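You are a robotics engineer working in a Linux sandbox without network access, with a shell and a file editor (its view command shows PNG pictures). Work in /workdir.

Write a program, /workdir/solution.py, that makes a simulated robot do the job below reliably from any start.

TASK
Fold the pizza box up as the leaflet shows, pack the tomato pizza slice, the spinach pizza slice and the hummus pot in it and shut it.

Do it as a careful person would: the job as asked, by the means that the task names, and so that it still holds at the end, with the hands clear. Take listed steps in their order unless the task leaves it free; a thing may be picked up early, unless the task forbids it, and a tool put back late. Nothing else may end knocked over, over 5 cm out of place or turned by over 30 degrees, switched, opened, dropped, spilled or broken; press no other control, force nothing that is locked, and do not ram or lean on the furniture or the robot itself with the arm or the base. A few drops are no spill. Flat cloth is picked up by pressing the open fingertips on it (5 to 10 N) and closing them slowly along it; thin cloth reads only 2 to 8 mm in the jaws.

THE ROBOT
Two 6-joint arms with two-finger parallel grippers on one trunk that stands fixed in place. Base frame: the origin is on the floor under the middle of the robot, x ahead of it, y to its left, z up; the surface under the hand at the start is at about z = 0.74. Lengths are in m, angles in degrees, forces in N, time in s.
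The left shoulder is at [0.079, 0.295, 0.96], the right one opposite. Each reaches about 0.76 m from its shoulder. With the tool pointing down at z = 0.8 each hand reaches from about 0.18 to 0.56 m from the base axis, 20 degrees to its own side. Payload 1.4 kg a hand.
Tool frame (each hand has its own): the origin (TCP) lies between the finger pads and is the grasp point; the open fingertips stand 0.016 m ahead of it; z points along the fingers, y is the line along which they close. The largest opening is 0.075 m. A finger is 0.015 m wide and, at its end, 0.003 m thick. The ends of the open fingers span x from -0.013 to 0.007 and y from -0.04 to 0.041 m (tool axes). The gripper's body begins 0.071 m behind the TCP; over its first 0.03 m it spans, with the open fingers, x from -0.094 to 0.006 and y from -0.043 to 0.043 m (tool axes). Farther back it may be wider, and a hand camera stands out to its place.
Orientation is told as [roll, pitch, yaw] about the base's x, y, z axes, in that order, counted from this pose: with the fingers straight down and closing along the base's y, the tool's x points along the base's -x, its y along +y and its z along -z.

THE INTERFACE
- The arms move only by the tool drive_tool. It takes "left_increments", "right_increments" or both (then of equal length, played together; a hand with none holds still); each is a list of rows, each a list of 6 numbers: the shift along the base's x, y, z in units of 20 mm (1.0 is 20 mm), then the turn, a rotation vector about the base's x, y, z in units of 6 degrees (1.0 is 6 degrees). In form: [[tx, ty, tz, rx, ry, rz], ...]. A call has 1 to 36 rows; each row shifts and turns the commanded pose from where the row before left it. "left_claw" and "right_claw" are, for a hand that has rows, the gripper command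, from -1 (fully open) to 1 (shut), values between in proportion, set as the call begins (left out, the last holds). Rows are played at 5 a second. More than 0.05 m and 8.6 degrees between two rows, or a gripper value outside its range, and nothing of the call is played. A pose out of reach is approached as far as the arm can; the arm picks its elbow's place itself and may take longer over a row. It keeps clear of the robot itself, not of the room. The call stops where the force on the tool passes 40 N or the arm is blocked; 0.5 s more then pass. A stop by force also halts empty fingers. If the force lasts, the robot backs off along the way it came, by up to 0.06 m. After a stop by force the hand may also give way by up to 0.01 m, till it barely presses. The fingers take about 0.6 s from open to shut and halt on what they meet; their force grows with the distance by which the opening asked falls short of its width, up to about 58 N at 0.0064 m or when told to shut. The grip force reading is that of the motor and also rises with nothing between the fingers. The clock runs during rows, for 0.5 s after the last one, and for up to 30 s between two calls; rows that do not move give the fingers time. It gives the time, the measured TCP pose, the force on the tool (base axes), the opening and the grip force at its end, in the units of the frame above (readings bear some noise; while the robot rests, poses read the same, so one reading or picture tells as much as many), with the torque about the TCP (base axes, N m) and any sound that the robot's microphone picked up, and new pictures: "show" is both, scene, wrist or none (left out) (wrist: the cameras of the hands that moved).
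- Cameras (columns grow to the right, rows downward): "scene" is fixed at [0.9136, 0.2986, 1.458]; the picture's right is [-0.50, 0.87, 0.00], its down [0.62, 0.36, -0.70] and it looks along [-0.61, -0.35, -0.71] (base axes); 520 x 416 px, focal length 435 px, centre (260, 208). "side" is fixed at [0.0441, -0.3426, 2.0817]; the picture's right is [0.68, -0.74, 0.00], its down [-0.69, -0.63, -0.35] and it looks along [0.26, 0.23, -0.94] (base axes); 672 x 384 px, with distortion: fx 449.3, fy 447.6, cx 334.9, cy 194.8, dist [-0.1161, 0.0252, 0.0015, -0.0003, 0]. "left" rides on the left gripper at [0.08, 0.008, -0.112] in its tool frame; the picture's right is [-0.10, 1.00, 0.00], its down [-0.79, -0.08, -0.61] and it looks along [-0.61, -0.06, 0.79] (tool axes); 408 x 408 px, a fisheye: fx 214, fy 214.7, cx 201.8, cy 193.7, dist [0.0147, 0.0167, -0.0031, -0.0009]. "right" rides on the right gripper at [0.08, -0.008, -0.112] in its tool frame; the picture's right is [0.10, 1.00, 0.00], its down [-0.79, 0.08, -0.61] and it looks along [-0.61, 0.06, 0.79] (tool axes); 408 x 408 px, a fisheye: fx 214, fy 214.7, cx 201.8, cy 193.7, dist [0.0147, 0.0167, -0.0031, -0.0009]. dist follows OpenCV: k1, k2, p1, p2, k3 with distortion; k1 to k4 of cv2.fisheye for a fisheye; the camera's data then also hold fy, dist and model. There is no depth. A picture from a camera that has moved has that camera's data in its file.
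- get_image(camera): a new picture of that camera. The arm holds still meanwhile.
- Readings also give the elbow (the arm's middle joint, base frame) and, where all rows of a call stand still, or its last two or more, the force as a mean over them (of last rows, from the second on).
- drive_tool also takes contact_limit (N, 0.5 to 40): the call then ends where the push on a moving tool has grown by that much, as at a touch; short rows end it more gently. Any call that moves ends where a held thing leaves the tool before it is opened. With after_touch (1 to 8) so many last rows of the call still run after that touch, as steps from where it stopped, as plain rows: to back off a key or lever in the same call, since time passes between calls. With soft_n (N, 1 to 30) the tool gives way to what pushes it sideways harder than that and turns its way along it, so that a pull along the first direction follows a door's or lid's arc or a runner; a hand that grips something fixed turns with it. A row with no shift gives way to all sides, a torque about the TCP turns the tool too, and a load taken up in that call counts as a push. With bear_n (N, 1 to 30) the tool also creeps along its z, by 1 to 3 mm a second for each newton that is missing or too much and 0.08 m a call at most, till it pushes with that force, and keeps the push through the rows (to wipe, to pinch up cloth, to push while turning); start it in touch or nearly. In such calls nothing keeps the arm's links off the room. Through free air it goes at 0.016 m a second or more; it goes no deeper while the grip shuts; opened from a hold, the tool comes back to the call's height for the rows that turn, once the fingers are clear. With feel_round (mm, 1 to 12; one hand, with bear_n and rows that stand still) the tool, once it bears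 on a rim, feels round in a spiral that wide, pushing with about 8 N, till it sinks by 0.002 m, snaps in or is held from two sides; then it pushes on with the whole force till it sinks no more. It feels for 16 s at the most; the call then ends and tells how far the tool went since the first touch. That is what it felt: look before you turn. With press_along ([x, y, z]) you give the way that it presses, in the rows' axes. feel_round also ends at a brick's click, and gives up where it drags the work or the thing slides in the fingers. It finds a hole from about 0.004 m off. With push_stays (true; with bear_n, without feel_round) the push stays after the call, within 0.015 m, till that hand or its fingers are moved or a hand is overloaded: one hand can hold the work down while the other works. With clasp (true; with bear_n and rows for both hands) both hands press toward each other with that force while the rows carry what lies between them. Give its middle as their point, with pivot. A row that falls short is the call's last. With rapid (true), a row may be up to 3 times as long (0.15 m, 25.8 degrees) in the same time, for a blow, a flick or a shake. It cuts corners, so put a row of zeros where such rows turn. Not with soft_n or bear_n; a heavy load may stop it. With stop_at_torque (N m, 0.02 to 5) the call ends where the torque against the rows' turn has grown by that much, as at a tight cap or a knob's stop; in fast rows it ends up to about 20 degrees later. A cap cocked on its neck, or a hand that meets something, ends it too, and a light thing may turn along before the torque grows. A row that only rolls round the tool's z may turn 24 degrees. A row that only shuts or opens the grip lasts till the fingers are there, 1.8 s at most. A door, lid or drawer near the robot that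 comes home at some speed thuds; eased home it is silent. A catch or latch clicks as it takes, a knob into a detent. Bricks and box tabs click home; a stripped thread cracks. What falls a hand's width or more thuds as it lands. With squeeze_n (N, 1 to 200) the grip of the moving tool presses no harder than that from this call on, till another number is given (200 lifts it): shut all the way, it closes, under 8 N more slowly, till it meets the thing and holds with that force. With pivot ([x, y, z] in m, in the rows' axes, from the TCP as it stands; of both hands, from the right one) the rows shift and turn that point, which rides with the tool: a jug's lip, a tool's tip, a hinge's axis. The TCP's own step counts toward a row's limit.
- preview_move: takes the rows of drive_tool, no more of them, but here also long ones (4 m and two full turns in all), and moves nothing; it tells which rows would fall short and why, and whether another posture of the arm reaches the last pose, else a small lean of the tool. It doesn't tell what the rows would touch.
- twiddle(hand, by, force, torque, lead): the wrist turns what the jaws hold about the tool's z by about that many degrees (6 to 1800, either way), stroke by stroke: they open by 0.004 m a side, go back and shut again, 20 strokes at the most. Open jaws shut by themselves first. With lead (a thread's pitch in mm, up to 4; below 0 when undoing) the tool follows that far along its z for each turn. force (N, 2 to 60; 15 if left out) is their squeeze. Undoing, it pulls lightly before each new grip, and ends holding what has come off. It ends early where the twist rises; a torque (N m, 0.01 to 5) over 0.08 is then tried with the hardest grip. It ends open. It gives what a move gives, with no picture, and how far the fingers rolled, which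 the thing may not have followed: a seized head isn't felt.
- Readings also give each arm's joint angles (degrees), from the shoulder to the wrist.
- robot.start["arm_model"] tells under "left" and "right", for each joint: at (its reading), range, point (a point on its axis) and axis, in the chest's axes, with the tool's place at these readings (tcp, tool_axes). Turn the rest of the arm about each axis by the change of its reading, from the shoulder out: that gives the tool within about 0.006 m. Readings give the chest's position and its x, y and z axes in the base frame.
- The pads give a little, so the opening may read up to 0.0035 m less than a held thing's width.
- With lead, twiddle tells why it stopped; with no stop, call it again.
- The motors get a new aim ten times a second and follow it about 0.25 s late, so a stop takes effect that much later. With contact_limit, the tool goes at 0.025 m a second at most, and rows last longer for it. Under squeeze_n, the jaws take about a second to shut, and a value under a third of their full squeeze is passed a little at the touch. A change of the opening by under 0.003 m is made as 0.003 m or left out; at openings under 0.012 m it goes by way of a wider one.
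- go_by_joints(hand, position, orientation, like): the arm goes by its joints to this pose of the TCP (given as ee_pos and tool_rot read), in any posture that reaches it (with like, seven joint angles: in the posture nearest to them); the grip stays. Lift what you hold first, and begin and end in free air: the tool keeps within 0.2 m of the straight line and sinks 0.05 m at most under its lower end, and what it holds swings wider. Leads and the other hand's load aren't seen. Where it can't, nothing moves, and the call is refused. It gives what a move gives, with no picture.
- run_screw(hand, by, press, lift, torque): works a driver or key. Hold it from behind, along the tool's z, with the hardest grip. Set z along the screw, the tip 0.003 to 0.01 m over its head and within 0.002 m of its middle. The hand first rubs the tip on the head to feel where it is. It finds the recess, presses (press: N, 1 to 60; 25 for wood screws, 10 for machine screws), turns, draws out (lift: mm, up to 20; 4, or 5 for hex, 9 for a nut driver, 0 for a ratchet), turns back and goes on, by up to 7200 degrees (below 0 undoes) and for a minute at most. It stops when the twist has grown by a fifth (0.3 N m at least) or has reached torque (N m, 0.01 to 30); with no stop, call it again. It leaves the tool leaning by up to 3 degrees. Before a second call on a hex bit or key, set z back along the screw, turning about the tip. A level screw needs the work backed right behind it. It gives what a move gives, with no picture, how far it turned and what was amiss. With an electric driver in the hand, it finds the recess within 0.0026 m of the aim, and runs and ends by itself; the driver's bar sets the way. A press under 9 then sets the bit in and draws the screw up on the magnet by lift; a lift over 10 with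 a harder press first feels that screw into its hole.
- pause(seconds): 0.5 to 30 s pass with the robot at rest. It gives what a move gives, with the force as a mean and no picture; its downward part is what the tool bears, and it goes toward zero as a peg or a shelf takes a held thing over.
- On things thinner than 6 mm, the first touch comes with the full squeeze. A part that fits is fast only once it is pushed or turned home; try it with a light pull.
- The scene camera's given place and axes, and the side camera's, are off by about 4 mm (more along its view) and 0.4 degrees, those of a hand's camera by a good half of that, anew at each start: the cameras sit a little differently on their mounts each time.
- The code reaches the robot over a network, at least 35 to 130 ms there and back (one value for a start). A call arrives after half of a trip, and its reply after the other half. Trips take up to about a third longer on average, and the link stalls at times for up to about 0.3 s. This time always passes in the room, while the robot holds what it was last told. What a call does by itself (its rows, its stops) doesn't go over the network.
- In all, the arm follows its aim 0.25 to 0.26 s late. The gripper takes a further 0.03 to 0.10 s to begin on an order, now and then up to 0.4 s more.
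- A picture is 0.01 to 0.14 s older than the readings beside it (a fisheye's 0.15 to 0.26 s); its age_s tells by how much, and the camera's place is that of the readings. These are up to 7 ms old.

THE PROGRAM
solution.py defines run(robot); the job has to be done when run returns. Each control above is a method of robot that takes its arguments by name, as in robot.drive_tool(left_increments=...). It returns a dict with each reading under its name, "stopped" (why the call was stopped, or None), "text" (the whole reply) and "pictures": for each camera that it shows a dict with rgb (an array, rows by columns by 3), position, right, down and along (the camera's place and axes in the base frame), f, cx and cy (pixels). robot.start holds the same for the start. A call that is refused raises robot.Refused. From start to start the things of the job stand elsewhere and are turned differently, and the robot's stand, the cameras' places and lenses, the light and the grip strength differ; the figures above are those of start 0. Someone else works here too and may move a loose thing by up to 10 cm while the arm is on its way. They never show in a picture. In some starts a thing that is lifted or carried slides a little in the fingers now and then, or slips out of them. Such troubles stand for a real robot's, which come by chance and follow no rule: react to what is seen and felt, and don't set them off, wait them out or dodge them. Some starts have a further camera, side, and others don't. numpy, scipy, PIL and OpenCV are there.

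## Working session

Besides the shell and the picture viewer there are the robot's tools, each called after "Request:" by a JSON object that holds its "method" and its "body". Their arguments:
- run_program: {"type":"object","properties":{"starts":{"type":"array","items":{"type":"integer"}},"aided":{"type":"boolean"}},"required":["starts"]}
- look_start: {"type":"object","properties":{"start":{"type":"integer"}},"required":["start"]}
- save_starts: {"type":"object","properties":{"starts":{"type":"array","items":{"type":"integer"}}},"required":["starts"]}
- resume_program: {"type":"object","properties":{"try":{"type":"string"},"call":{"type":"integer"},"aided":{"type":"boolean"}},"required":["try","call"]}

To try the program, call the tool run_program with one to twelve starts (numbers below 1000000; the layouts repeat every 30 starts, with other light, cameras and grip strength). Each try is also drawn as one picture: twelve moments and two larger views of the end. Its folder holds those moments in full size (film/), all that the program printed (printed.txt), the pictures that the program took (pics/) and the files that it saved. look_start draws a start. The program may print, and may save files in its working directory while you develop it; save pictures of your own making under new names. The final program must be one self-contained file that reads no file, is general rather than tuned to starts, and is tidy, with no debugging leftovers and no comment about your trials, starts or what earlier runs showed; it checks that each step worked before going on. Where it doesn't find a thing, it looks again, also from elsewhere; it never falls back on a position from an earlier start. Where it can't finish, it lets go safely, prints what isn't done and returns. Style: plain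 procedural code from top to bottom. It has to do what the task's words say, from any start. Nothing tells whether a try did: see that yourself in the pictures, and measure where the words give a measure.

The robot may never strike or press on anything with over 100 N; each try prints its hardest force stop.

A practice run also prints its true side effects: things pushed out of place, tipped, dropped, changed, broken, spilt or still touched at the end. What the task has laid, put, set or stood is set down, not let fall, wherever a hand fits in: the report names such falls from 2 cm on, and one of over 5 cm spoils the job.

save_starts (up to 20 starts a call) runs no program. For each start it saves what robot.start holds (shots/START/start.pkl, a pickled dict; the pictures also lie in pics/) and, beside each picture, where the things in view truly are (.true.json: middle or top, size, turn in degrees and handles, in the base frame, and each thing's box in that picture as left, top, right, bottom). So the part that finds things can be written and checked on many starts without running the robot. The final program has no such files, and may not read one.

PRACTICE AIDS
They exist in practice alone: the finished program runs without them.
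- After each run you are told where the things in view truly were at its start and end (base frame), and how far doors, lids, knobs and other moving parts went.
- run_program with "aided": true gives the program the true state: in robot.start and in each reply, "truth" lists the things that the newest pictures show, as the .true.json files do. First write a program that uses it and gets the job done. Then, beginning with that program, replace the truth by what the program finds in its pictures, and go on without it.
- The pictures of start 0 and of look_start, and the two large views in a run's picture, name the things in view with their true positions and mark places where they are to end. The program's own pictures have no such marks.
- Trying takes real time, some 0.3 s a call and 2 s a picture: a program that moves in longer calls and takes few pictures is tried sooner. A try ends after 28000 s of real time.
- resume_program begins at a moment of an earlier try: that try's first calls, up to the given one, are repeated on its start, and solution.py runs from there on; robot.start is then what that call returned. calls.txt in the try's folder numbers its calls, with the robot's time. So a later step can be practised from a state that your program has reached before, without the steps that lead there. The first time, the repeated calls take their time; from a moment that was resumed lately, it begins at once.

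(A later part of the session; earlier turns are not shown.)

View /workdir/tmp/a.png

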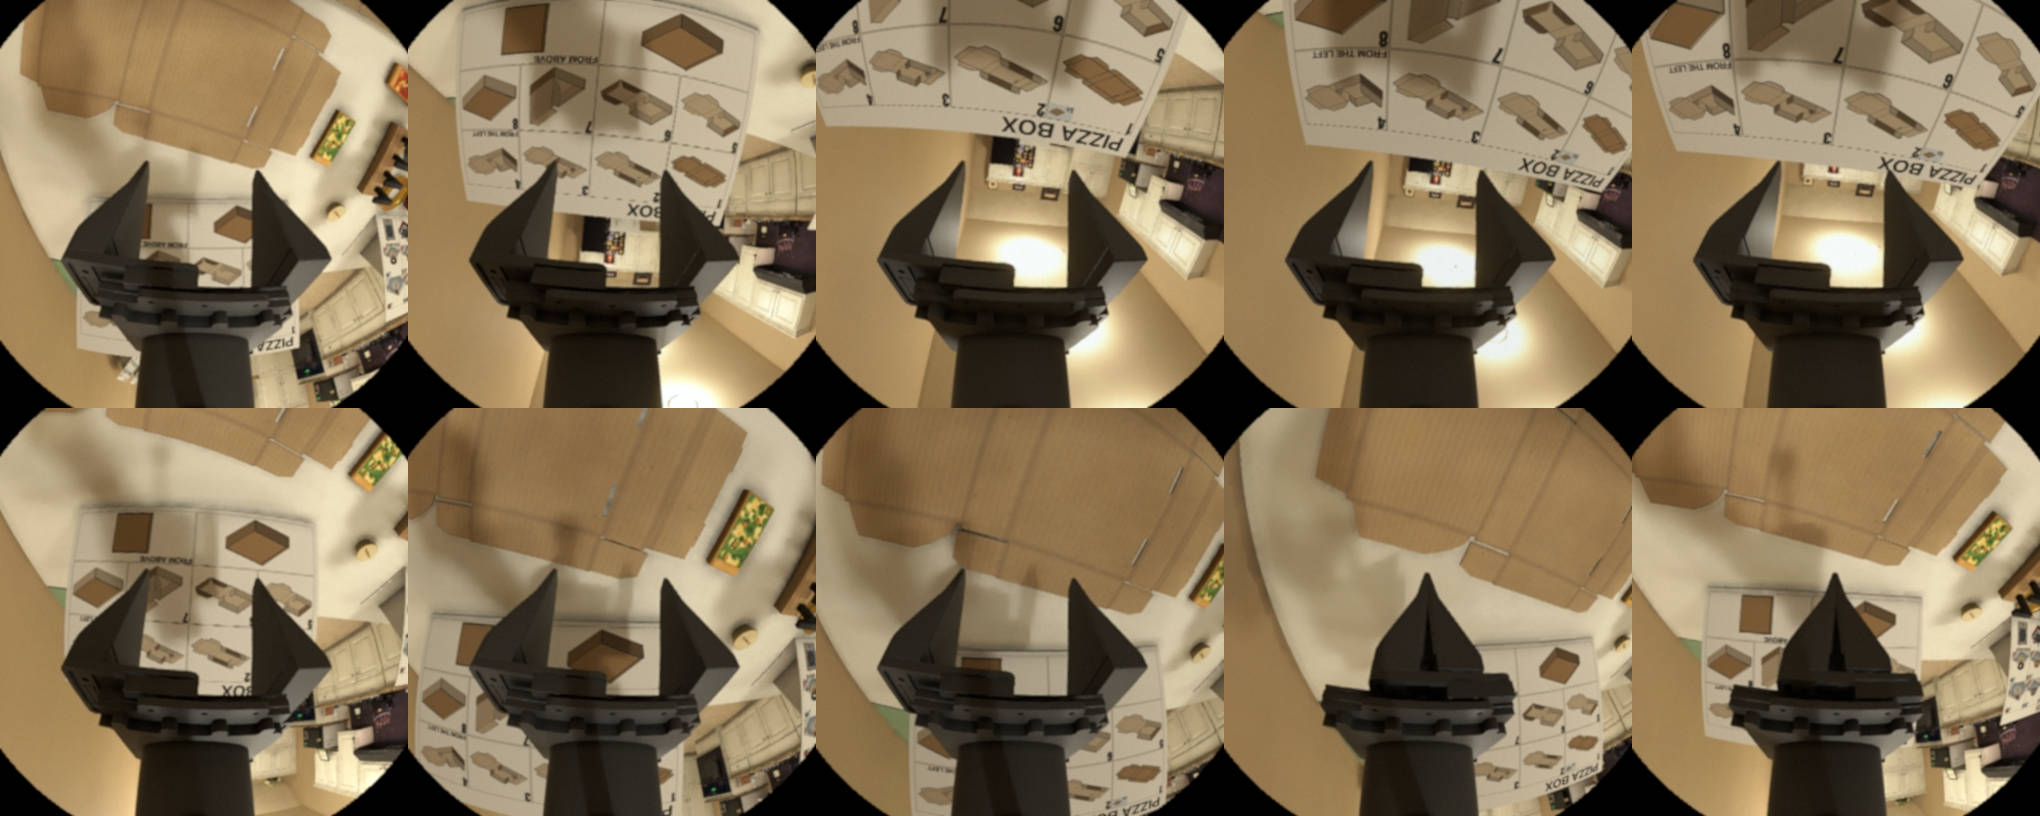

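```bash
cd /workdir; python3 -c "
import cv2,numpy as np,glob
a=cv2.imread('runs/003_start0/pics/005_right.png')[0:230,40:360][::-1,::-1]
b=cv2.imread('runs/003_start0/pics/007_right.png')[0:160,0:380][::-1,::-1]
c=cv2.imread('runs/003_start0/pics/009_right.png')[0:160,20:400][::-1,::-1]
cv2.imwrite('tmp/a.png',np.vstack([cv2.resize(a,(1520,1092),interpolation=cv2.INTER_CUBIC)[200:],cv2.resize(b,None,fx=4,fy=4,interpolation=cv2.INTER_CUBIC)[100:],cv2.resize(c,None,fx=4,fy=4,interpolation=cv2.INTER_CUBIC)[100:]]))
"
```

```text
(no output)
```

View /workdir/tmp/a.png

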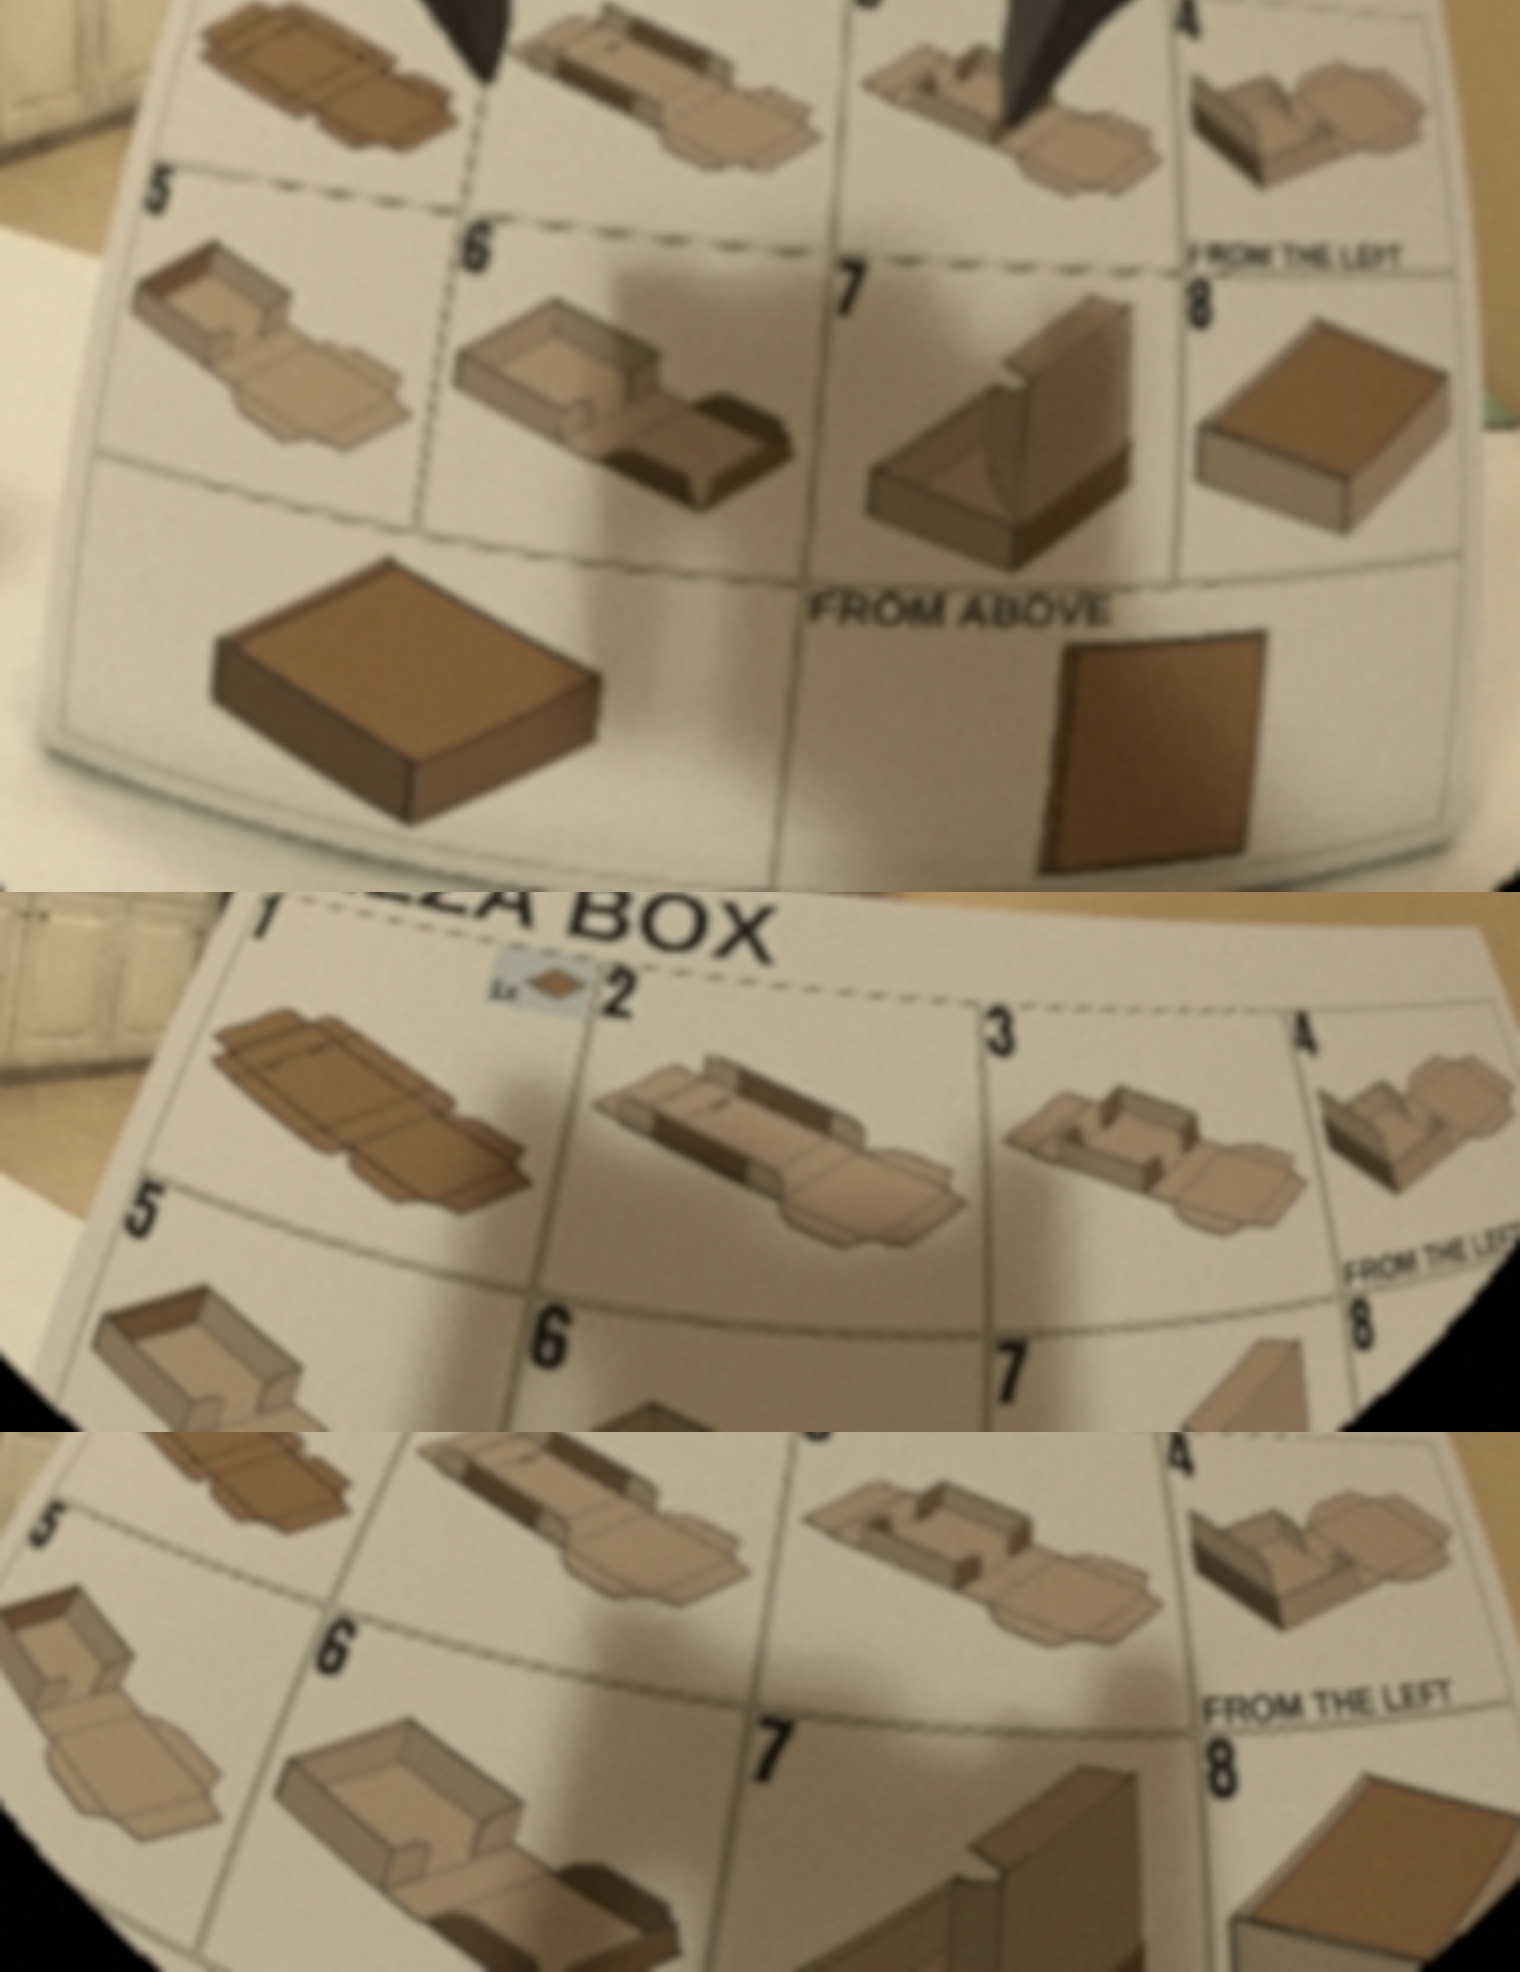

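```bash
cd /workdir; cat > tmp/geo.py <<'EOF'
import pickle,json,cv2,numpy as np,glob,collections
acc=collections.defaultdict(list)
poses={}
for i in range(30):
    T={}
    for f in glob.glob(f'shots/{i}/pics/*.true.json'):
        for t in json.load(open(f))['things']: T[t['name']]=t
    b=T['pizza box']; c=np.array(b['centre']); a=np.radians(b['yaw']-180)
    R=np.array([[np.cos(a),np.sin(a),0],[-np.sin(a),np.cos(a),0],[0,0,1]])
    for n,t in T.items():
        if n.startswith('pizza box '):
            for k in ('centre','pivot','top'):
                if k in t: acc[n,k].append(R@(np.array(t[k])-c))
            for j,h in enumerate(t.get('handles',[])): acc[n,'h%d'%j].append(R@(np.array(h)-c))
            if 'axis' in t: acc[n,'axis'].append(R@np.array(t['axis'])/1000); acc[n,'so'].append(np.array(t['shut_open']+[t['now']])/1000)
for k in sorted(acc): 
    v=np.array(acc[k])*1000; print(k,len(v),v.mean(0).round(1),v.std(0).round(1))
EOF
python3 tmp/geo.py; python3 -c "
import pickle
L=pickle.load(open('runs/003_start0/log.pkl','rb'))
seen=set()
for st in L:
    for t in st['truth'] if isinstance(st['truth'],list) else st['truth']['things']:
        if t['name'] not in seen: seen.add(t['name']); print(t)
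print(L[0].keys())
" | grep -v "pan supp"
```

```text
('pizza box back wall', 'axis') 23 [-1.  0.  0.] [0. 0. 0.]
('pizza box back wall', 'centre') 23 [-1.000e-01 -1.063e+02  0.000e+00] [0.7 0.4 0. ]
('pizza box back wall', 'pivot') 23 [ -0.1 -81.6   0. ] [0.7 0.4 0. ]
('pizza box back wall', 'so') 23 [90.  0.  0.] [0. 0. 0.]
('pizza box front wall', 'axis') 24 [ 1. -0.  0.] [0. 0. 0.]
('pizza box front wall', 'centre') 24 [  0.  106.3   0. ] [0.7 0.4 0. ]
('pizza box front wall', 'pivot') 24 [ 0.2 81.5  0. ] [0.6 0.4 0. ]
('pizza box front wall', 'so') 24 [90.  0.  0.] [0. 0. 0.]
('pizza box inner wall', 'axis') 18 [ 1. -0.  0.] [0. 0. 0.]
('pizza box inner wall', 'centre') 18 [  0.2 161.6   0. ] [1.1 0.4 0. ]
('pizza box inner wall', 'h0') 18 [  0.2 177.7   0. ] [1.3 0.5 0. ]
('pizza box inner wall', 'pivot') 18 [1.000e-01 1.374e+02 0.000e+00] [0.9 0.5 0. ]
('pizza box inner wall', 'so') 18 [90.  0.  0.] [0. 0. 0.]
('pizza box inside', 'top') 30 [-0.  -1.7  2. ] [0.4 0.5 0. ]
('pizza box left back ear', 'axis') 2 [-1. -0.  0.] [0. 0. 0.]
('pizza box left back ear', 'centre') 2 [ 116.  -105.2    0. ] [0.2 0.1 0. ]
('pizza box left back ear', 'h0') 2 [ 107.1 -126.2    0. ] [0.5 0.3 0. ]
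('pizza box left back ear', 'pivot') 2 [117.2 -77.8   0. ] [0.2 0.1 0. ]
('pizza box left back ear', 'so') 2 [90.  0.  0.] [0. 0. 0.]
('pizza box left front ear', 'axis') 2 [ 1. -0.  0.] [0. 0. 0.]
('pizza box left front ear', 'centre') 2 [115.9 107.3   0. ] [0.6 0.8 0. ]
('pizza box left front ear', 'h0') 2 [105.8 129.7   0. ] [0.2 0.7 0. ]
('pizza box left front ear', 'pivot') 2 [116.7  77.9   0. ] [0.3 0.6 0. ]
('pizza box left front ear', 'so') 2 [90.  0.  0.] [0. 0. 0.]
('pizza box left side', 'axis') 4 [ 0. -1.  0.] [0. 0. 0.]
('pizza box left side', 'centre') 4 [ 1.161e+02 -1.000e-01  0.000e+00] [0.6 0.6 0. ]
('pizza box left side', 'pivot') 4 [91.4  0.2  0. ] [0.3 0.5 0. ]
('pizza box left side', 'so') 4 [90.  0.  0.] [0. 0. 0.]
('pizza box lid', 'axis') 5 [-1. -0.  0.] [0. 0. 0.]
('pizza box lid', 'centre') 5 [-2.000e-01 -2.075e+02  0.000e+00] [1.8 0.4 0. ]
('pizza box lid', 'pivot') 5 [-1.000e-01 -1.309e+02  0.000e+00] [0.9 0.2 0. ]
('pizza box lid', 'so') 5 [90.  0.  0.] [0. 0. 0.]
('pizza box right back ear', 'axis') 30 [-1.  0.  0.] [0. 0. 0.]
('pizza box right back ear', 'centre') 30 [-116.  -105.7    0. ] [0.7 0.8 0. ]
('pizza box right back ear', 'h0') 30 [-111.9 -126.5    0. ] [0.8 0.7 0. ]
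('pizza box right back ear', 'pivot') 30 [-116.8  -78.2    0. ] [0.6 0.7 0. ]
('pizza box right back ear', 'so') 30 [90.  0.  0.] [0. 0. 0.]
('pizza box right front ear', 'axis') 29 [ 1. -0.  0.] [0. 0. 0.]
('pizza box right front ear', 'centre') 29 [-115.9  107.6    0. ] [0.7 0.8 0. ]
('pizza box right front ear', 'h0') 29 [-111.6  130.4    0. ] [0.9 0.8 0. ]
('pizza box right front ear', 'pivot') 29 [-116.6   78.4    0. ] [0.5 0.8 0. ]
('pizza box right front ear', 'so') 29 [90.  0.  0.] [0. 0. 0.]
('pizza box right lid wing', 'axis') 13 [0. 1. 0.] [0. 0. 0.]
('pizza box right lid wing', 'centre') 13 [-106.  -210.4    0. ] [1.3 0.7 0. ]
('pizza box right lid wing', 'h0') 13 [-120.  -221.6    0. ] [1.4 0.7 0. ]
('pizza box right lid wing', 'pivot') 13 [ -87.  -207.3    0. ] [1.3 0.8 0. ]
('pizza box right lid wing', 'so') 13 [90.  0.  0.] [0. 0. 0.]
('pizza box right side', 'axis') 30 [0. 1. 0.] [0. 0. 0.]
('pizza box right side', 'centre') 30 [-1.162e+02  1.000e-01  0.000e+00] [0.3 0.8 0. ]
('pizza box right side', 'pivot') 30 [-91.5   0.1   0. ] [0.5 0.6 0. ]
('pizza box right side', 'so') 30 [90.  0.  0.] [0. 0. 0.]
('pizza box wall top', 'axis') 22 [ 1. -0.  0.] [0. 0. 0.]
('pizza box wall top', 'centre') 22 [1.000e-01 1.341e+02 0.000e+00] [0.9 0.4 0. ]
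('pizza box wall top', 'pivot') 22 [  0.  130.6   0. ] [0.8 0.4 0. ]
('pizza box wall top', 'so') 22 [90.  0.  0.] [0. 0. 0.]
{'name': 'pizza box', 'centre': [0.342, -0.09, 0.741], 'size': [0.183, 0.163, 0.003], 'yaw': 169.0, 'tilt': 0, 'foot_top_z': [0.74, 0.743]}
{'name': 'tomato pizza slice', 'centre': [0.26, 0.268, 0.748], 'size': [0.048, 0.104, 0.016], 'yaw': 170.0, 'tilt': 0, 'foot_top_z': [0.74, 0.756]}
{'name': 'pizza box inside', 'top': [0.342, -0.092, 0.743], 'size': [0.156, 0.126], 'yaw': 169.0}
{'name': 'spinach pizza slice', 'centre': [0.411, 0.136, 0.748], 'size': [0.048, 0.104, 0.016], 'yaw': -100.0, 'tilt': 0, 'foot_top_z': [0.74, 0.756]}
{'name': 'hummus pot', 'centre': [0.58, 0.241, 0.75], 'size': [0.052, 0.052, 0.021], 'yaw': 59.0, 'tilt': 0, 'foot_top_z': [0.74, 0.761]}
{'name': 'pizza box left side', 'centre': [0.456, -0.113, 0.741], 'moves': 'turns', 'axis': [-0.19, -0.98, 0.0], 'pivot': [0.432, -0.108, 0.741], 'now': 0.0, 'shut_open': [90.0, 0.0]}
{'name': 'pizza box left back ear', 'centre': [0.436, -0.216, 0.741], 'handles': [[0.422, -0.235, 0.741]], 'moves': 'turns', 'axis': [-0.98, 0.19, 0.0], 'pivot': [0.442, -0.19, 0.741], 'now': 0.0, 'shut_open': [90.0, 0.0]}
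{'name': 'pizza box back wall', 'centre': [0.322, -0.195, 0.741], 'moves': 'turns', 'axis': [-0.98, 0.19, 0.0], 'pivot': [0.327, -0.171, 0.741], 'now': -0.0, 'shut_open': [90.0, 0.0]}
{'name': 'pizza box front wall', 'centre': [0.363, 0.014, 0.741], 'moves': 'turns', 'axis': [0.98, -0.19, 0.0], 'pivot': [0.358, -0.01, 0.741], 'now': -0.0, 'shut_open': [90.0, 0.0]}
{'name': 'pizza box left front ear', 'centre': [0.477, -0.007, 0.741], 'handles': [[0.472, 0.017, 0.741]], 'moves': 'turns', 'axis': [0.98, -0.19, 0.0], 'pivot': [0.472, -0.036, 0.741], 'now': -0.0, 'shut_open': [90.0, 0.0]}
{'name': 'drying block', 'centre': [0.425, 0.308, 0.752], 'size': [0.06, 0.176, 0.024], 'yaw': -90.0, 'tilt': 0, 'foot_top_z': [0.74, 0.764]}
{'name': 'pizza box wall top', 'centre': [0.368, 0.041, 0.741], 'moves': 'turns', 'axis': [0.98, -0.19, 0.0], 'pivot': [0.367, 0.038, 0.741], 'now': -0.0, 'shut_open': [90.0, 0.0]}
{'name': 'leaflet', 'centre': [0.678, -0.1, 0.873], 'size': [0.42, 0.193, 0.265], 'yaw': -85.0, 'tilt': 0, 'foot_top_z': [0.74, 1.005]}
{'name': 'pizza box inner wall', 'centre': [0.373, 0.068, 0.741], 'handles': [[0.376, 0.084, 0.741]], 'moves': 'turns', 'axis': [0.98, -0.19, 0.0], 'pivot': [0.369, 0.044, 0.741], 'now': 0.0, 'shut_open': [90.0, 0.0]}
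{'name': 'small enamel disc', 'centre': [0.248, 0.39, 0.747], 'size': [0.042, 0.042, 0.015], 'yaw': -90.0, 'tilt': 0, 'foot_top_z': [0.74, 0.755]}
{'name': 'enamel ring', 'centre': [0.358, 0.427, 0.747], 'size': [0.114, 0.114, 0.015], 'yaw': -90.0, 'tilt': 0, 'foot_top_z': [0.74, 0.755]}
{'name': 'pizza box right front ear', 'centre': [0.249, 0.037, 0.741], 'handles': [[0.258, 0.059, 0.741]], 'moves': 'turns', 'axis': [0.98, -0.19, 0.0], 'pivot': [0.243, 0.009, 0.741], 'now': -0.0, 'shut_open': [90.0, 0.0]}
{'name': 'pizza box left lid wing', 'centre': [0.406, -0.317, 0.741], 'handles': [[0.418, -0.331, 0.741]], 'moves': 'turns', 'axis': [-0.19, -0.98, 0.0], 'pivot': [0.388, -0.311, 0.741], 'now': 0.0, 'shut_open': [90.0, 0.0]}
{'name': 'pizza box lid', 'centre': [0.303, -0.294, 0.741], 'moves': 'turns', 'axis': [-0.98, 0.19, 0.0], 'pivot': [0.317, -0.219, 0.741], 'now': 0.0, 'shut_open': [90.0, 0.0]}
{'name': 'pizza box right back ear', 'centre': [0.208, -0.172, 0.741], 'handles': [[0.208, -0.193, 0.741]], 'moves': 'turns', 'axis': [-0.98, 0.19, 0.0], 'pivot': [0.213, -0.145, 0.741], 'now': 0.0, 'shut_open': [90.0, 0.0]}
{'name': 'pizza box lid flap', 'centre': [0.284, -0.389, 0.741], 'handles': [[0.282, -0.401, 0.741]], 'moves': 'turns', 'axis': [-0.98, 0.19, 0.0], 'pivot': [0.288, -0.369, 0.741], 'now': 0.0, 'shut_open': [90.0, 0.0]}
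{'name': 'pizza box right lid wing', 'centre': [0.198, -0.277, 0.741], 'handles': [[0.182, -0.285, 0.741]], 'moves': 'turns', 'axis': [0.19, 0.98, 0.0], 'pivot': [0.217, -0.277, 0.741], 'now': 0.0, 'shut_open': [90.0, 0.0]}
{'name': 'pizza box right side', 'centre': [0.228, -0.068, 0.741], 'moves': 'turns', 'axis': [0.19, 0.98, 0.0], 'pivot': [0.253, -0.073, 0.741], 'now': 0.0, 'shut_open': [90.0, 0.0]}
dict_keys(['stopped', 'text', 't', 'left_ee_pos', 'left_tool_rot', 'left_force', 'left_mean force', 'left_wrist_torque', 'left_opening', 'left_grasp_force', 'left_joint angles', 'left_elbow', 'right_ee_pos', 'right_tool_rot', 'right_force', 'right_mean force', 'right_wrist_torque', 'right_opening', 'right_grasp_force', 'right_joint angles', 'right_elbow', "right joints allow a turn about the tool's z of", 'chest position', 'chest axes', 'truth', 'pictures'])
```

```bash
cd /workdir; cat > tmp/ortho.py <<'EOF'
import pickle,json,cv2,numpy as np,glob
def project(cam,P):
    d=P-cam['position']; x=d@cam['right'];y=d@cam['down'];z=d@cam['along']
    m=cam.get('model')
    if m=='fisheye':
        r=np.hypot(x,y)+1e-12; th=np.arctan2(r,z); k=cam['dist']; t2=th*th
        s=th*(1+t2*(k[0]+t2*(k[1]+t2*(k[2]+t2*k[3]))))/r
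        return np.stack([cam['f']*x*s+cam['cx'],cam['fy']*y*s+cam['cy']],-1)
    x=x/z;y=y/z
    if m=='radial':
        k1,k2,p1,p2,k3=cam['dist'];r2=x*x+y*y;s=1+r2*(k1+r2*(k2+r2*k3))
        x,y=x*s+2*p1*x*y+p2*(r2+2*x*x),y*s+p1*(r2+2*y*y)+2*p2*x*y
    return np.stack([cam['f']*x+cam['cx'],cam.get('fy',cam['f'])*y+cam['cy']],-1)
if __name__=='__main__':
  V,U=np.meshgrid(np.arange(-350,210,0.5),np.arange(-170,170,0.5))
  ref=None;acc=[]
  for i in [0,1,3,5,6,9]+list(range(10,30)):
    s=pickle.load(open(f'shots/{i}/start.pkl','rb'))
    b=json.load(open(f'shots/{i}/pics/000_scene.true.json'))['things'][0]
    if b['name']!='pizza box': continue
    a=np.radians(b['yaw']-180);c=b['centre']
    P=np.stack([c[0]+(U*np.cos(a)-V*np.sin(a))/1000,c[1]+(U*np.sin(a)+V*np.cos(a))/1000,U*0+0.7425],-1)
    cam=s['pictures']['scene'];q=project(cam,P).astype(np.float32)
    o=cv2.remap(cam['rgb'],q[...,0],q[...,1],cv2.INTER_CUBIC).astype(np.float32)
    g=cv2.GaussianBlur((o[...,0]-o[...,2])/(o.sum(-1)+30),(0,0),2)
    if ref is None: ref=g
    M=np.eye(2,3,dtype=np.float32)
    mask=np.zeros(g.shape,np.uint8);mask[40:-40,30:-30]=1
    try: cc,M=cv2.findTransformECC(ref,g,M,cv2.MOTION_AFFINE,(3,60,1e-5),mask,5)
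    except Exception: continue
    print(i,round(cc,2),M.round(3).ravel())
    if cc>0.7: acc.append((cv2.warpAffine(o,M,o.shape[1::-1],flags=cv2.INTER_LINEAR|cv2.WARP_INVERSE_MAP)/np.median(o[250:450,600:800])*120,M))
  m=np.median([a for a,_ in acc],0); Mm=np.median([M for _,M in acc],0)
  m=cv2.warpAffine(m,Mm,m.shape[1::-1])
  m=cv2.resize(m.clip(0,255).astype(np.uint8)[:,:,::-1],None,fx=1.5,fy=1.5)
  for v in range(-350,210,50): cv2.line(m,((v+350)*3,0),((v+350)*3,20),(0,0,255)); cv2.putText(m,str(v),((v+350)*3+2,30),0,0.5,(0,0,255))
  for u in range(-150,170,50): cv2.line(m,(0,(u+170)*3),(20,(u+170)*3),(0,0,255)); cv2.putText(m,str(u),(22,(u+170)*3),0,0.5,(0,0,255))
  cv2.imwrite('tmp/a.png',m)
EOF
python3 tmp/ortho.py | tail -5
```

```text
26 0.7 [ 9.9200e-01 -1.0000e-03  4.4403e+01 -1.6000e-02  9.8400e-01  3.0699e+01]
27 0.83 [ 1.0200e+00 -1.7000e-02 -2.5046e+01  8.0000e-03  1.0030e+00 -2.7700e-01]
28 0.77 [ 9.8800e-01 -7.0000e-03  4.5863e+01 -2.0000e-03  9.7800e-01  2.5218e+01]
29 0.42 [ 9.96000e-01  3.00000e-02  8.84200e+00  2.36000e-01  1.35800e+00
 -2.47484e+02]
```

View /workdir/tmp/a.png

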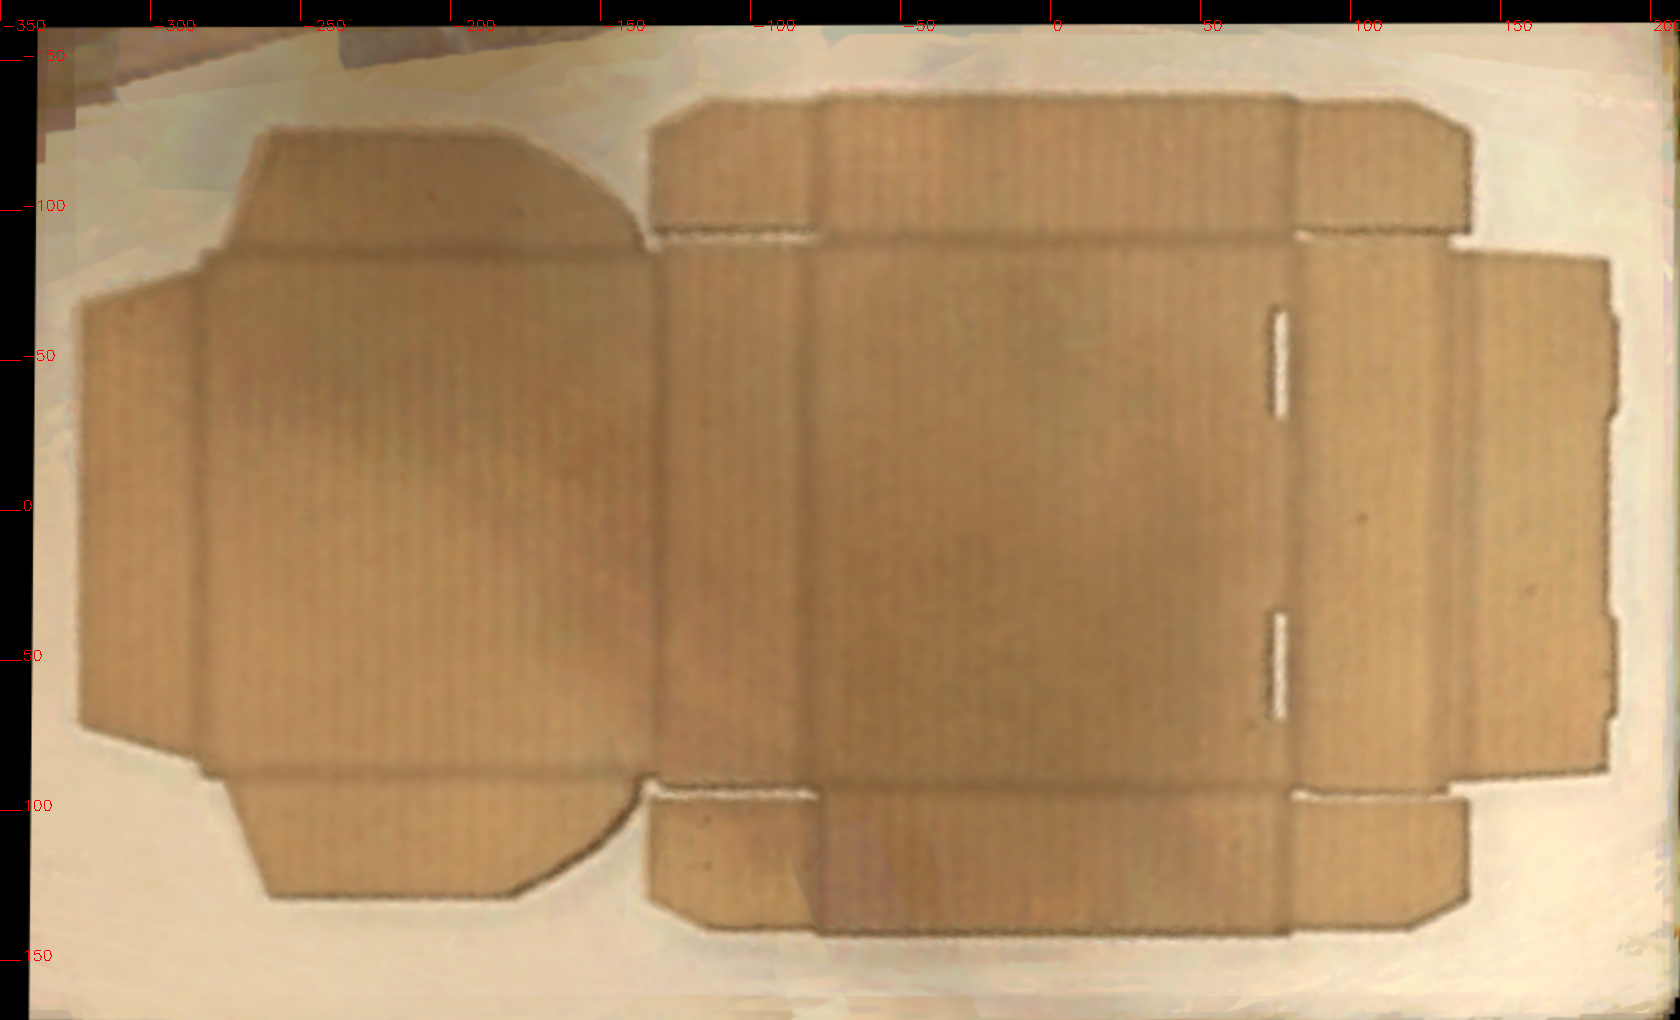

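```bash
cd /workdir; cat > solution.py <<'EOF'
import numpy as np, pickle, os
from scipy.spatial.transform import Rotation as Rot
R0=np.diag([-1.,1,-1])
def rot(rpy): return Rot.from_euler('xyz',rpy,degrees=True).as_matrix()@R0
def run(robot):
    st=robot.start
    print(os.getcwd(), os.path.exists('/workdir/tmp/geo.py'))
    log=[st]
    b=[t for t in st['truth'] if t['name']=='pizza box'][0]
    c=np.array(b['centre']); 
    cmd={h:(np.array(st[h+'_ee_pos']),rot(st[h+'_tool_rot'])) for h in ('left','right')}
    def go(h,p,rpy,show='wrist',claw=None):
        nonlocal st
        p0,Ra=cmd[h]
        d=np.array(p)-p0; rv=Rot.from_matrix(rot(rpy)@Ra.T).as_rotvec(degrees=True)
        n=int(max(2,np.ceil(np.linalg.norm(d)/0.025),np.ceil(np.linalg.norm(rv)/7)))
        rows=[list(d/n/0.02)+list(rv/n/6)]*n+[[0]*6]*2
        kw={h+'_increments':rows,'show':show}
        if claw is not None: kw[h+'_claw']=claw
        st=robot.drive_tool(**kw)
        cmd[h]=(np.array(p),rot(rpy))
        log.append(st)
        print(h,np.round(p,3),np.round(rpy),'->',((np.array(st[h+'_ee_pos'])-p)*1000).round(1),(np.array(st[h+'_tool_rot'])-rpy).round(1),st[h+'_force'],st['stopped'],[l for l in st['text'].split('\n') if ':' not in l[:45] or 'short' in l])
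    rng=np.random.default_rng(1)
    for i in range(22):
        p=c+[rng.uniform(-0.0,0.08),rng.uniform(-0.2,0.08),rng.uniform(0.06,0.2)]
        go('right',p,[rng.uniform(-25,25),rng.uniform(-15,25),rng.uniform(-50,80)])
    go('right',[0.3,-0.4,0.95],[0,0,0])
    for i in range(16):
        p=c+[rng.uniform(-0.0,0.06),rng.uniform(-0.0,0.13),rng.uniform(0.08,0.2)]
        go('left',p,[rng.uniform(-30,0),rng.uniform(-20,10),rng.uniform(-90,10)])
    pickle.dump(log,open('log.pkl','wb'))
EOF
```

```text
(no output)
```

Request:
{"method": "run_program", "body": {"starts": [0,5], "aided": true}}

```text
start 0: the program ran to its end; ended at 92 s after 39 calls; force stops 0; side effects: none; picture: runs/004_start0/film.png
truly, at the start (base frame, m): pizza box middle [0.342, -0.09, 0.741], turned 169.0 degrees; tomato pizza slice middle [0.26, 0.268, 0.748], turned 170.0 degrees; pizza box inside top [0.342, -0.092, 0.743], turned 169.0 degrees; spinach pizza slice middle [0.411, 0.136, 0.748], turned -100.0 degrees; hummus pot middle [0.58, 0.241, 0.75], turned 59.0 degrees; pan support middle [0.359, 0.294, 0.781], turned 90.0 degrees; pan support middle [0.403, 0.294, 0.781], turned 90.0 degrees; pan support middle [0.447, 0.294, 0.781], turned 90.0 degrees; pizza box right side middle [0.228, -0.068, 0.741], turned to 0.0 degrees (shut 90.0, open 0.0); drying block middle [0.425, 0.308, 0.752], turned -90.0 degrees; pizza box right front ear middle [0.249, 0.037, 0.741], turned to -0.0 degrees (shut 90.0, open 0.0); pan support middle [0.491, 0.294, 0.781], turned 90.0 degrees; pizza box right back ear middle [0.208, -0.172, 0.741], turned to 0.0 degrees (shut 90.0, open 0.0); pizza box front wall middle [0.363, 0.014, 0.741], turned to -0.0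 degrees (shut 90.0, open 0.0); pizza box back wall middle [0.322, -0.195, 0.741], turned to -0.0 degrees (shut 90.0, open 0.0); pizza box wall top middle [0.368, 0.041, 0.741], turned to -0.0 degrees (shut 90.0, open 0.0)
truly, at the end (base frame, m): pizza box middle [0.342, -0.09, 0.741], turned 169.0 degrees; tomato pizza slice middle [0.26, 0.268, 0.748], turned 170.0 degrees; pizza box inside top [0.342, -0.092, 0.743], turned 169.0 degrees; spinach pizza slice middle [0.411, 0.136, 0.748], turned -100.0 degrees; hummus pot middle [0.58, 0.241, 0.75], turned 59.0 degrees; pizza box front wall middle [0.363, 0.014, 0.741], turned to -0.0 degrees (shut 90.0, open 0.0); pizza box wall top middle [0.368, 0.041, 0.741], turned to -0.0 degrees (shut 90.0, open 0.0); pizza box inner wall middle [0.373, 0.068, 0.741], turned to 0.0 degrees (shut 90.0, open 0.0); pizza box right front ear middle [0.249, 0.037, 0.741], turned to -0.0 degrees (shut 90.0, open 0.0); pizza box right side middle [0.228, -0.068, 0.741], turned to 0.0 degrees (shut 90.0, open 0.0); pizza box left front ear middle [0.477, -0.007, 0.741], turned to -0.0 degrees (shut 90.0, open 0.0); pizza box left side middle [0.456, -0.113, 0.741], turned to 0.0 degrees (shut 90.0, open 0.0); pizza box lid flap middle [0.284, -0.389, 0.741], turned to 0.0 degrees (shut 90.0, open 0.0); pizza box back wall middle [0.322, -0.195, 0.741], turned to -0.0 degrees (shut 90.0, open 0.0); pizza box right back ear middle [0.208, -0.172, 0.741], turned to 0.0 degrees (shut 90.0, open 0.0); pizza box left back ear middle [0.436, -0.216, 0.741], turned to 0.0 degrees (shut 90.0, open 0.0)
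truly, parts that move: pizza box right side turns from 90 (shut) to 0 (open) degrees: 0 at the start, 0 to 0 on the way, 0 at the end; pizza box right front ear turns from 90 (shut) to 0 (open) degrees: -0 at the start, -0 to -0 on the way, -0 at the end; pizza box right back ear turns from 90 (shut) to 0 (open) degrees: 0 at the start, 0 to 0 on the way, 0 at the end; pizza box front wall turns from 90 (shut) to 0 (open) degrees: -0 at the start, -0 to -0 on the way, -0 at the end; pizza box back wall turns from 90 (shut) to 0 (open) degrees: -0 at the start, -0 to -0 on the way, -0 at the end; pizza box wall top turns from 90 (shut) to 0 (open) degrees: -0 at the start, -0 to -0 on the way, -0 at the end; pizza box inner wall turns from 90 (shut) to 0 (open) degrees: 0 at the start, 0 to 0 on the way, 0 at the end; pizza box left front ear turns from 90 (shut) to 0 (open) degrees: -0 at the start, -0 to -0 on the way, -0 at the end
  0.849] [-5. -8.  7.] -> [ 2.5 -0.2 -8.4] [ 0.2  0.7 -0.6] [7.3, -6.2, -1.7] None ["left joints allow a turn about the tool's z of: [180.0, -60.0]"]
left [0.38  0.    0.884] [-21.  -8.   4.] -> [ 0.3  1.3 -6.3] [1.5 0.6 0.8] [6.9, -4.4, 0.2] None ["left joints allow a turn about the tool's z of: [160.0, -70.0]"]
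left [0.354 0.038 0.912] [-19.  -1. -52.] -> [1.9 3.  5.1] [ 0.7 -0.7  1. ] [-7.8, 5.8, -2.0] None ["left joints allow a turn about the tool's z of: [100.0, -140.0]"]
left [ 0.365 -0.025  0.823] [-15.   9. -61.] -> [-2.  17.9 31.7] [-1.3 -4.7  3.8] [-9.5, 9.1, -0.6] None ['left hand out of reach, approached as far as the arm can: row 4 (row 4: joint 4 at its end (1 is at the shoulder); short by 0.011 m and 2.0 degrees)', "left joints allow a turn about the tool's z of: [100.0, -140.0]"]
left [ 0.387 -0.032  0.846] [ -3. -19. -60.] -> [-6.7 20.7 20.3] [-3.2 -2.5  2.1] [6.4, -4.4, 0.2] None ["left joints allow a turn about the tool's z of: [100.0, -140.0]"]
left [ 0.402 -0.056  0.923] [-12.   4. -27.] -> [-5.2 23.2 19.2] [ -0.7 -10.   -3.5] [-8.0, 6.1, -3.1] None ['left hand out of reach, approached as far as the arm can: row 6 (row 6: joint 4 at its end (1 is at the shoulder); short by 0.015 m and 7.0 degrees)', "left joints allow a turn about the tool's z of: [130.0, -110.0]"]
left [0.364 0.009 0.824] [-17.  -9. -42.] -> [-10.2  27.9   5.3] [-0.2 -6.5 -1.4] [5.9, -4.8, -1.5] None ["left joints allow a turn about the tool's z of: [110.0, -130.0]"]
left [ 0.35  -0.061  0.888] [-18.   4. -29.] -> [-7.8 24.8 18.6] [-1.7 -9.4 -1.7] [-6.9, 6.2, -1.8] None ["left joints allow a turn about the tool's z of: [130.0, -110.0]"]
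left [0.394 0.005 0.893] [-21.   3. -65.] -> [-10.1  18.7  17.6] [ 0.6 -8.9  2.9] [-10.8, 6.7, -1.5] None ['left hand out of reach, approached as far as the arm can: row 6 (row 6: joint 4 at its end (1 is at the shoulder); short by 0.007 m and 3.0 degrees)', "left joints allow a turn about the tool's z of: [90.0, -150.0]"]
left [0.347 0.035 0.886] [ -7.  -4. -29.] -> [-13.8  22.9   7.8] [-0.9 -7.6 -0.6] [7.1, -3.2, 0.5] None ["left joints allow a turn about the tool's z of: [130.0, -110.0]"]
left [ 0.344 -0.066  0.902] [-13. -15.   5.] -> [-16.6  25.1  13.7] [-0.4 -8.1 -0.2] [-3.5, 5.3, -0.8] None ["left joints allow a turn about the tool's z of: [180.0, -60.0]"]
left [ 0.351 -0.024  0.838] [ -8. -12. -77.] -> [-13.4  21.4  16.8] [ 0.4 -9.1  0.4] [-5.6, 5.1, -0.4] None ["left joints allow a turn about the tool's z of: [80.0, -160.0]"]

start 5: the program ran to its end; ended at 87 s after 39 calls; force stops 0; side effects: none; picture: runs/004_start5/film.png
truly, at the start (base frame, m): pizza box middle [0.397, -0.103, 0.741], turned -159.0 degrees; tomato pizza slice middle [0.259, 0.2, 0.748], turned 24.0 degrees; pizza box inside top [0.398, -0.104, 0.743], turned -159.0 degrees; spinach pizza slice middle [0.404, 0.176, 0.748], turned 72.0 degrees; hummus pot middle [0.589, 0.119, 0.75], turned 7.0 degrees; pan support middle [0.359, 0.294, 0.781], turned 90.0 degrees; pan support middle [0.403, 0.294, 0.781], turned 90.0 degrees; pizza box right front ear middle [0.251, -0.043, 0.741], turned to -0.0 degrees (shut 90.0, open 0.0); pan support middle [0.447, 0.294, 0.781], turned 90.0 degrees; pizza box right side middle [0.288, -0.143, 0.741], turned to 0.0 degrees (shut 90.0, open 0.0); pizza box front wall middle [0.36, -0.003, 0.741], turned to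 -0.0 degrees (shut 90.0, open 0.0); pizza box wall top middle [0.35, 0.023, 0.741], turned to -0.0 degrees (shut 90.0, open 0.0); pizza box inner wall middle [0.341, 0.049, 0.741], turned to 0.0 degrees (shut 90.0, open 0.0); drying block middle [0.425, 0.308, 0.752], turned -90.0 degrees; pan support middle [0.491, 0.294, 0.781], turned 90.0 degrees; pizza box right back ear middle [0.326, -0.242, 0.741], turned to 0.0 degrees (shut 90.0, open 0.0)
truly, at the end (base frame, m): pizza box middle [0.397, -0.103, 0.741], turned -159.0 degrees; tomato pizza slice middle [0.259, 0.2, 0.748], turned 24.0 degrees; pizza box inside top [0.398, -0.104, 0.743], turned -159.0 degrees; spinach pizza slice middle [0.404, 0.176, 0.748], turned 72.0 degrees; hummus pot middle [0.589, 0.119, 0.75], turned 7.0 degrees; pizza box wall top middle [0.35, 0.023, 0.741], turned to -0.0 degrees (shut 90.0, open 0.0); pizza box front wall middle [0.36, -0.003, 0.741], turned to -0.0 degrees (shut 90.0, open 0.0); pizza box inner wall middle [0.341, 0.049, 0.741], turned to 0.0 degrees (shut 90.0, open 0.0); pizza box left front ear middle [0.468, 0.039, 0.741], turned to -0.0 degrees (shut 90.0, open 0.0); pizza box right lid wing middle [0.372, -0.337, 0.741], turned to 0.0 degrees (shut 90.0, open 0.0); pizza box right front ear middle [0.251, -0.043, 0.741], turned to -0.0 degrees (shut 90.0, open 0.0); pizza box left side middle [0.506, -0.062, 0.741], turned to 0.0 degrees (shut 90.0, open 0.0); pizza box right back ear middle [0.326, -0.242, 0.741], turned to 0.0 degrees (shut 90.0, open 0.0); pizza box right side middle [0.288, -0.143, 0.741], turned to 0.0 degrees (shut 90.0, open 0.0); pizza box lid middle [0.47, -0.297, 0.741], turned to 0.0 degrees (shut 90.0, open 0.0); pizza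 box lid flap middle [0.504, -0.387, 0.741], turned to 0.0 degrees (shut 90.0, open 0.0)
truly, parts that move: pizza box right front ear turns from 90 (shut) to 0 (open) degrees: -0 at the start, -0 to -0 on the way, -0 at the end; pizza box right side turns from 90 (shut) to 0 (open) degrees: 0 at the start, 0 to 0 on the way, 0 at the end; pizza box front wall turns from 90 (shut) to 0 (open) degrees: -0 at the start, -0 to -0 on the way, -0 at the end; pizza box wall top turns from 90 (shut) to 0 (open) degrees: -0 at the start, -0 to -0 on the way, -0 at the end; pizza box inner wall turns from 90 (shut) to 0 (open) degrees: 0 at the start, 0 to 0 on the way, 0 at the end; pizza box right back ear turns from 90 (shut) to 0 (open) degrees: 0 at the start, 0 to 0 on the way, 0 at the end; pizza box left side turns from 90 (shut) to 0 (open) degrees: 0 at the start, 0 to 0 on the way, 0 at the end; pizza box left front ear turns from 90 (shut) to 0 (open) degrees: -0 at the start, -0 to -0 on the way, -0 at the end
.1 18.4 -6.4] [2.  0.8 0.7] [7.6, -5.4, 0.9] None ["left joints allow a turn about the tool's z of: [160.0, -80.0]"]
left [0.409 0.025 0.912] [-19.  -1. -52.] -> [-6.2 15.1  7. ] [ 1.4 -1.5  4.6] [-10.7, 7.5, -2.8] None ['left hand out of reach, approached as far as the arm can: row 9 (row 9: joint 4 at its end (1 is at the shoulder); short by 0.003 m and 3.0 degrees)', "left joints allow a turn about the tool's z of: [100.0, -140.0]"]
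left [ 0.42  -0.038  0.823] [-15.   9. -61.] -> [-19.3  70.4  84.5] [ -2.9 -10.4  12.4] [-11.1, 6.6, -2.3] None ['left hand out of reach, approached as far as the arm can: row 1 (row 1: joint 4 at its end (1 is at the shoulder); short by 0.011 m and 2.0 degrees)', "left joints allow a turn about the tool's z of: [100.0, -140.0]"]
left [ 0.442 -0.045  0.846] [ -3. -19. -60.] -> [-20.7  71.2  72.2] [ -7.8 -10.3  10. ] [6.1, -4.8, 1.2] None ["left joints allow a turn about the tool's z of: [100.0, -140.0]"]
left [ 0.457 -0.069  0.923] [-12.   4. -27.] -> [-19.1  74.5  74.1] [ -5.  -17.    5.5] [-6.5, 4.1, -3.3] None ['left hand out of reach, approached as far as the arm can: row 6 (row 6: joint 4 at its end (1 is at the shoulder); short by 0.014 m and 7.0 degrees)', "left joints allow a turn about the tool's z of: [130.0, -110.0]"]
left [ 0.419 -0.004  0.824] [-17.  -9. -42.] -> [-24.5  76.8  59.4] [ -5.5 -12.4   8.6] [6.4, -2.7, 0.8] None ["left joints allow a turn about the tool's z of: [110.0, -130.0]"]
left [ 0.405 -0.074  0.888] [-18.   4. -29.] -> [-23.8  76.7  72. ] [ -4.9 -15.2   7.2] [-8.6, 5.3, -3.3] None ["left joints allow a turn about the tool's z of: [130.0, -100.0]"]
left [ 0.449 -0.008  0.893] [-21.   3. -65.] -> [-34.9  56.9  69.2] [ -2.4 -14.3  19.6] [-12.5, 4.9, -4.4] None ['left hand out of reach, approached as far as the arm can: row 5 (row 5: joint 4 at its end (1 is at the shoulder); short by 0.01 m and 4.0 degrees)', "left joints allow a turn about the tool's z of: [100.0, -140.0]"]
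left [0.402 0.022 0.886] [ -7.  -4. -29.] -> [-37.3  56.7  62.3] [ -6.  -16.8  14.7] [6.3, -2.1, 0.7] None ["left joints allow a turn about the tool's z of: [140.0, -100.0]"]
left [ 0.399 -0.079  0.902] [-13. -15.   5.] -> [-43.1  59.4  64.8] [ -9.3 -15.   17.8] [-4.2, 6.6, -3.5] None ["left joints allow a turn about the tool's z of: [190.0, -50.0]"]
left [ 0.406 -0.037  0.838] [ -8. -12. -77.] -> [-37.9  56.3  67.7] [ -7.6 -17.3  17.4] [-8.1, 2.7, -2.0] None ["left joints allow a turn about the tool's z of: [90.0, -150.0]"]
```

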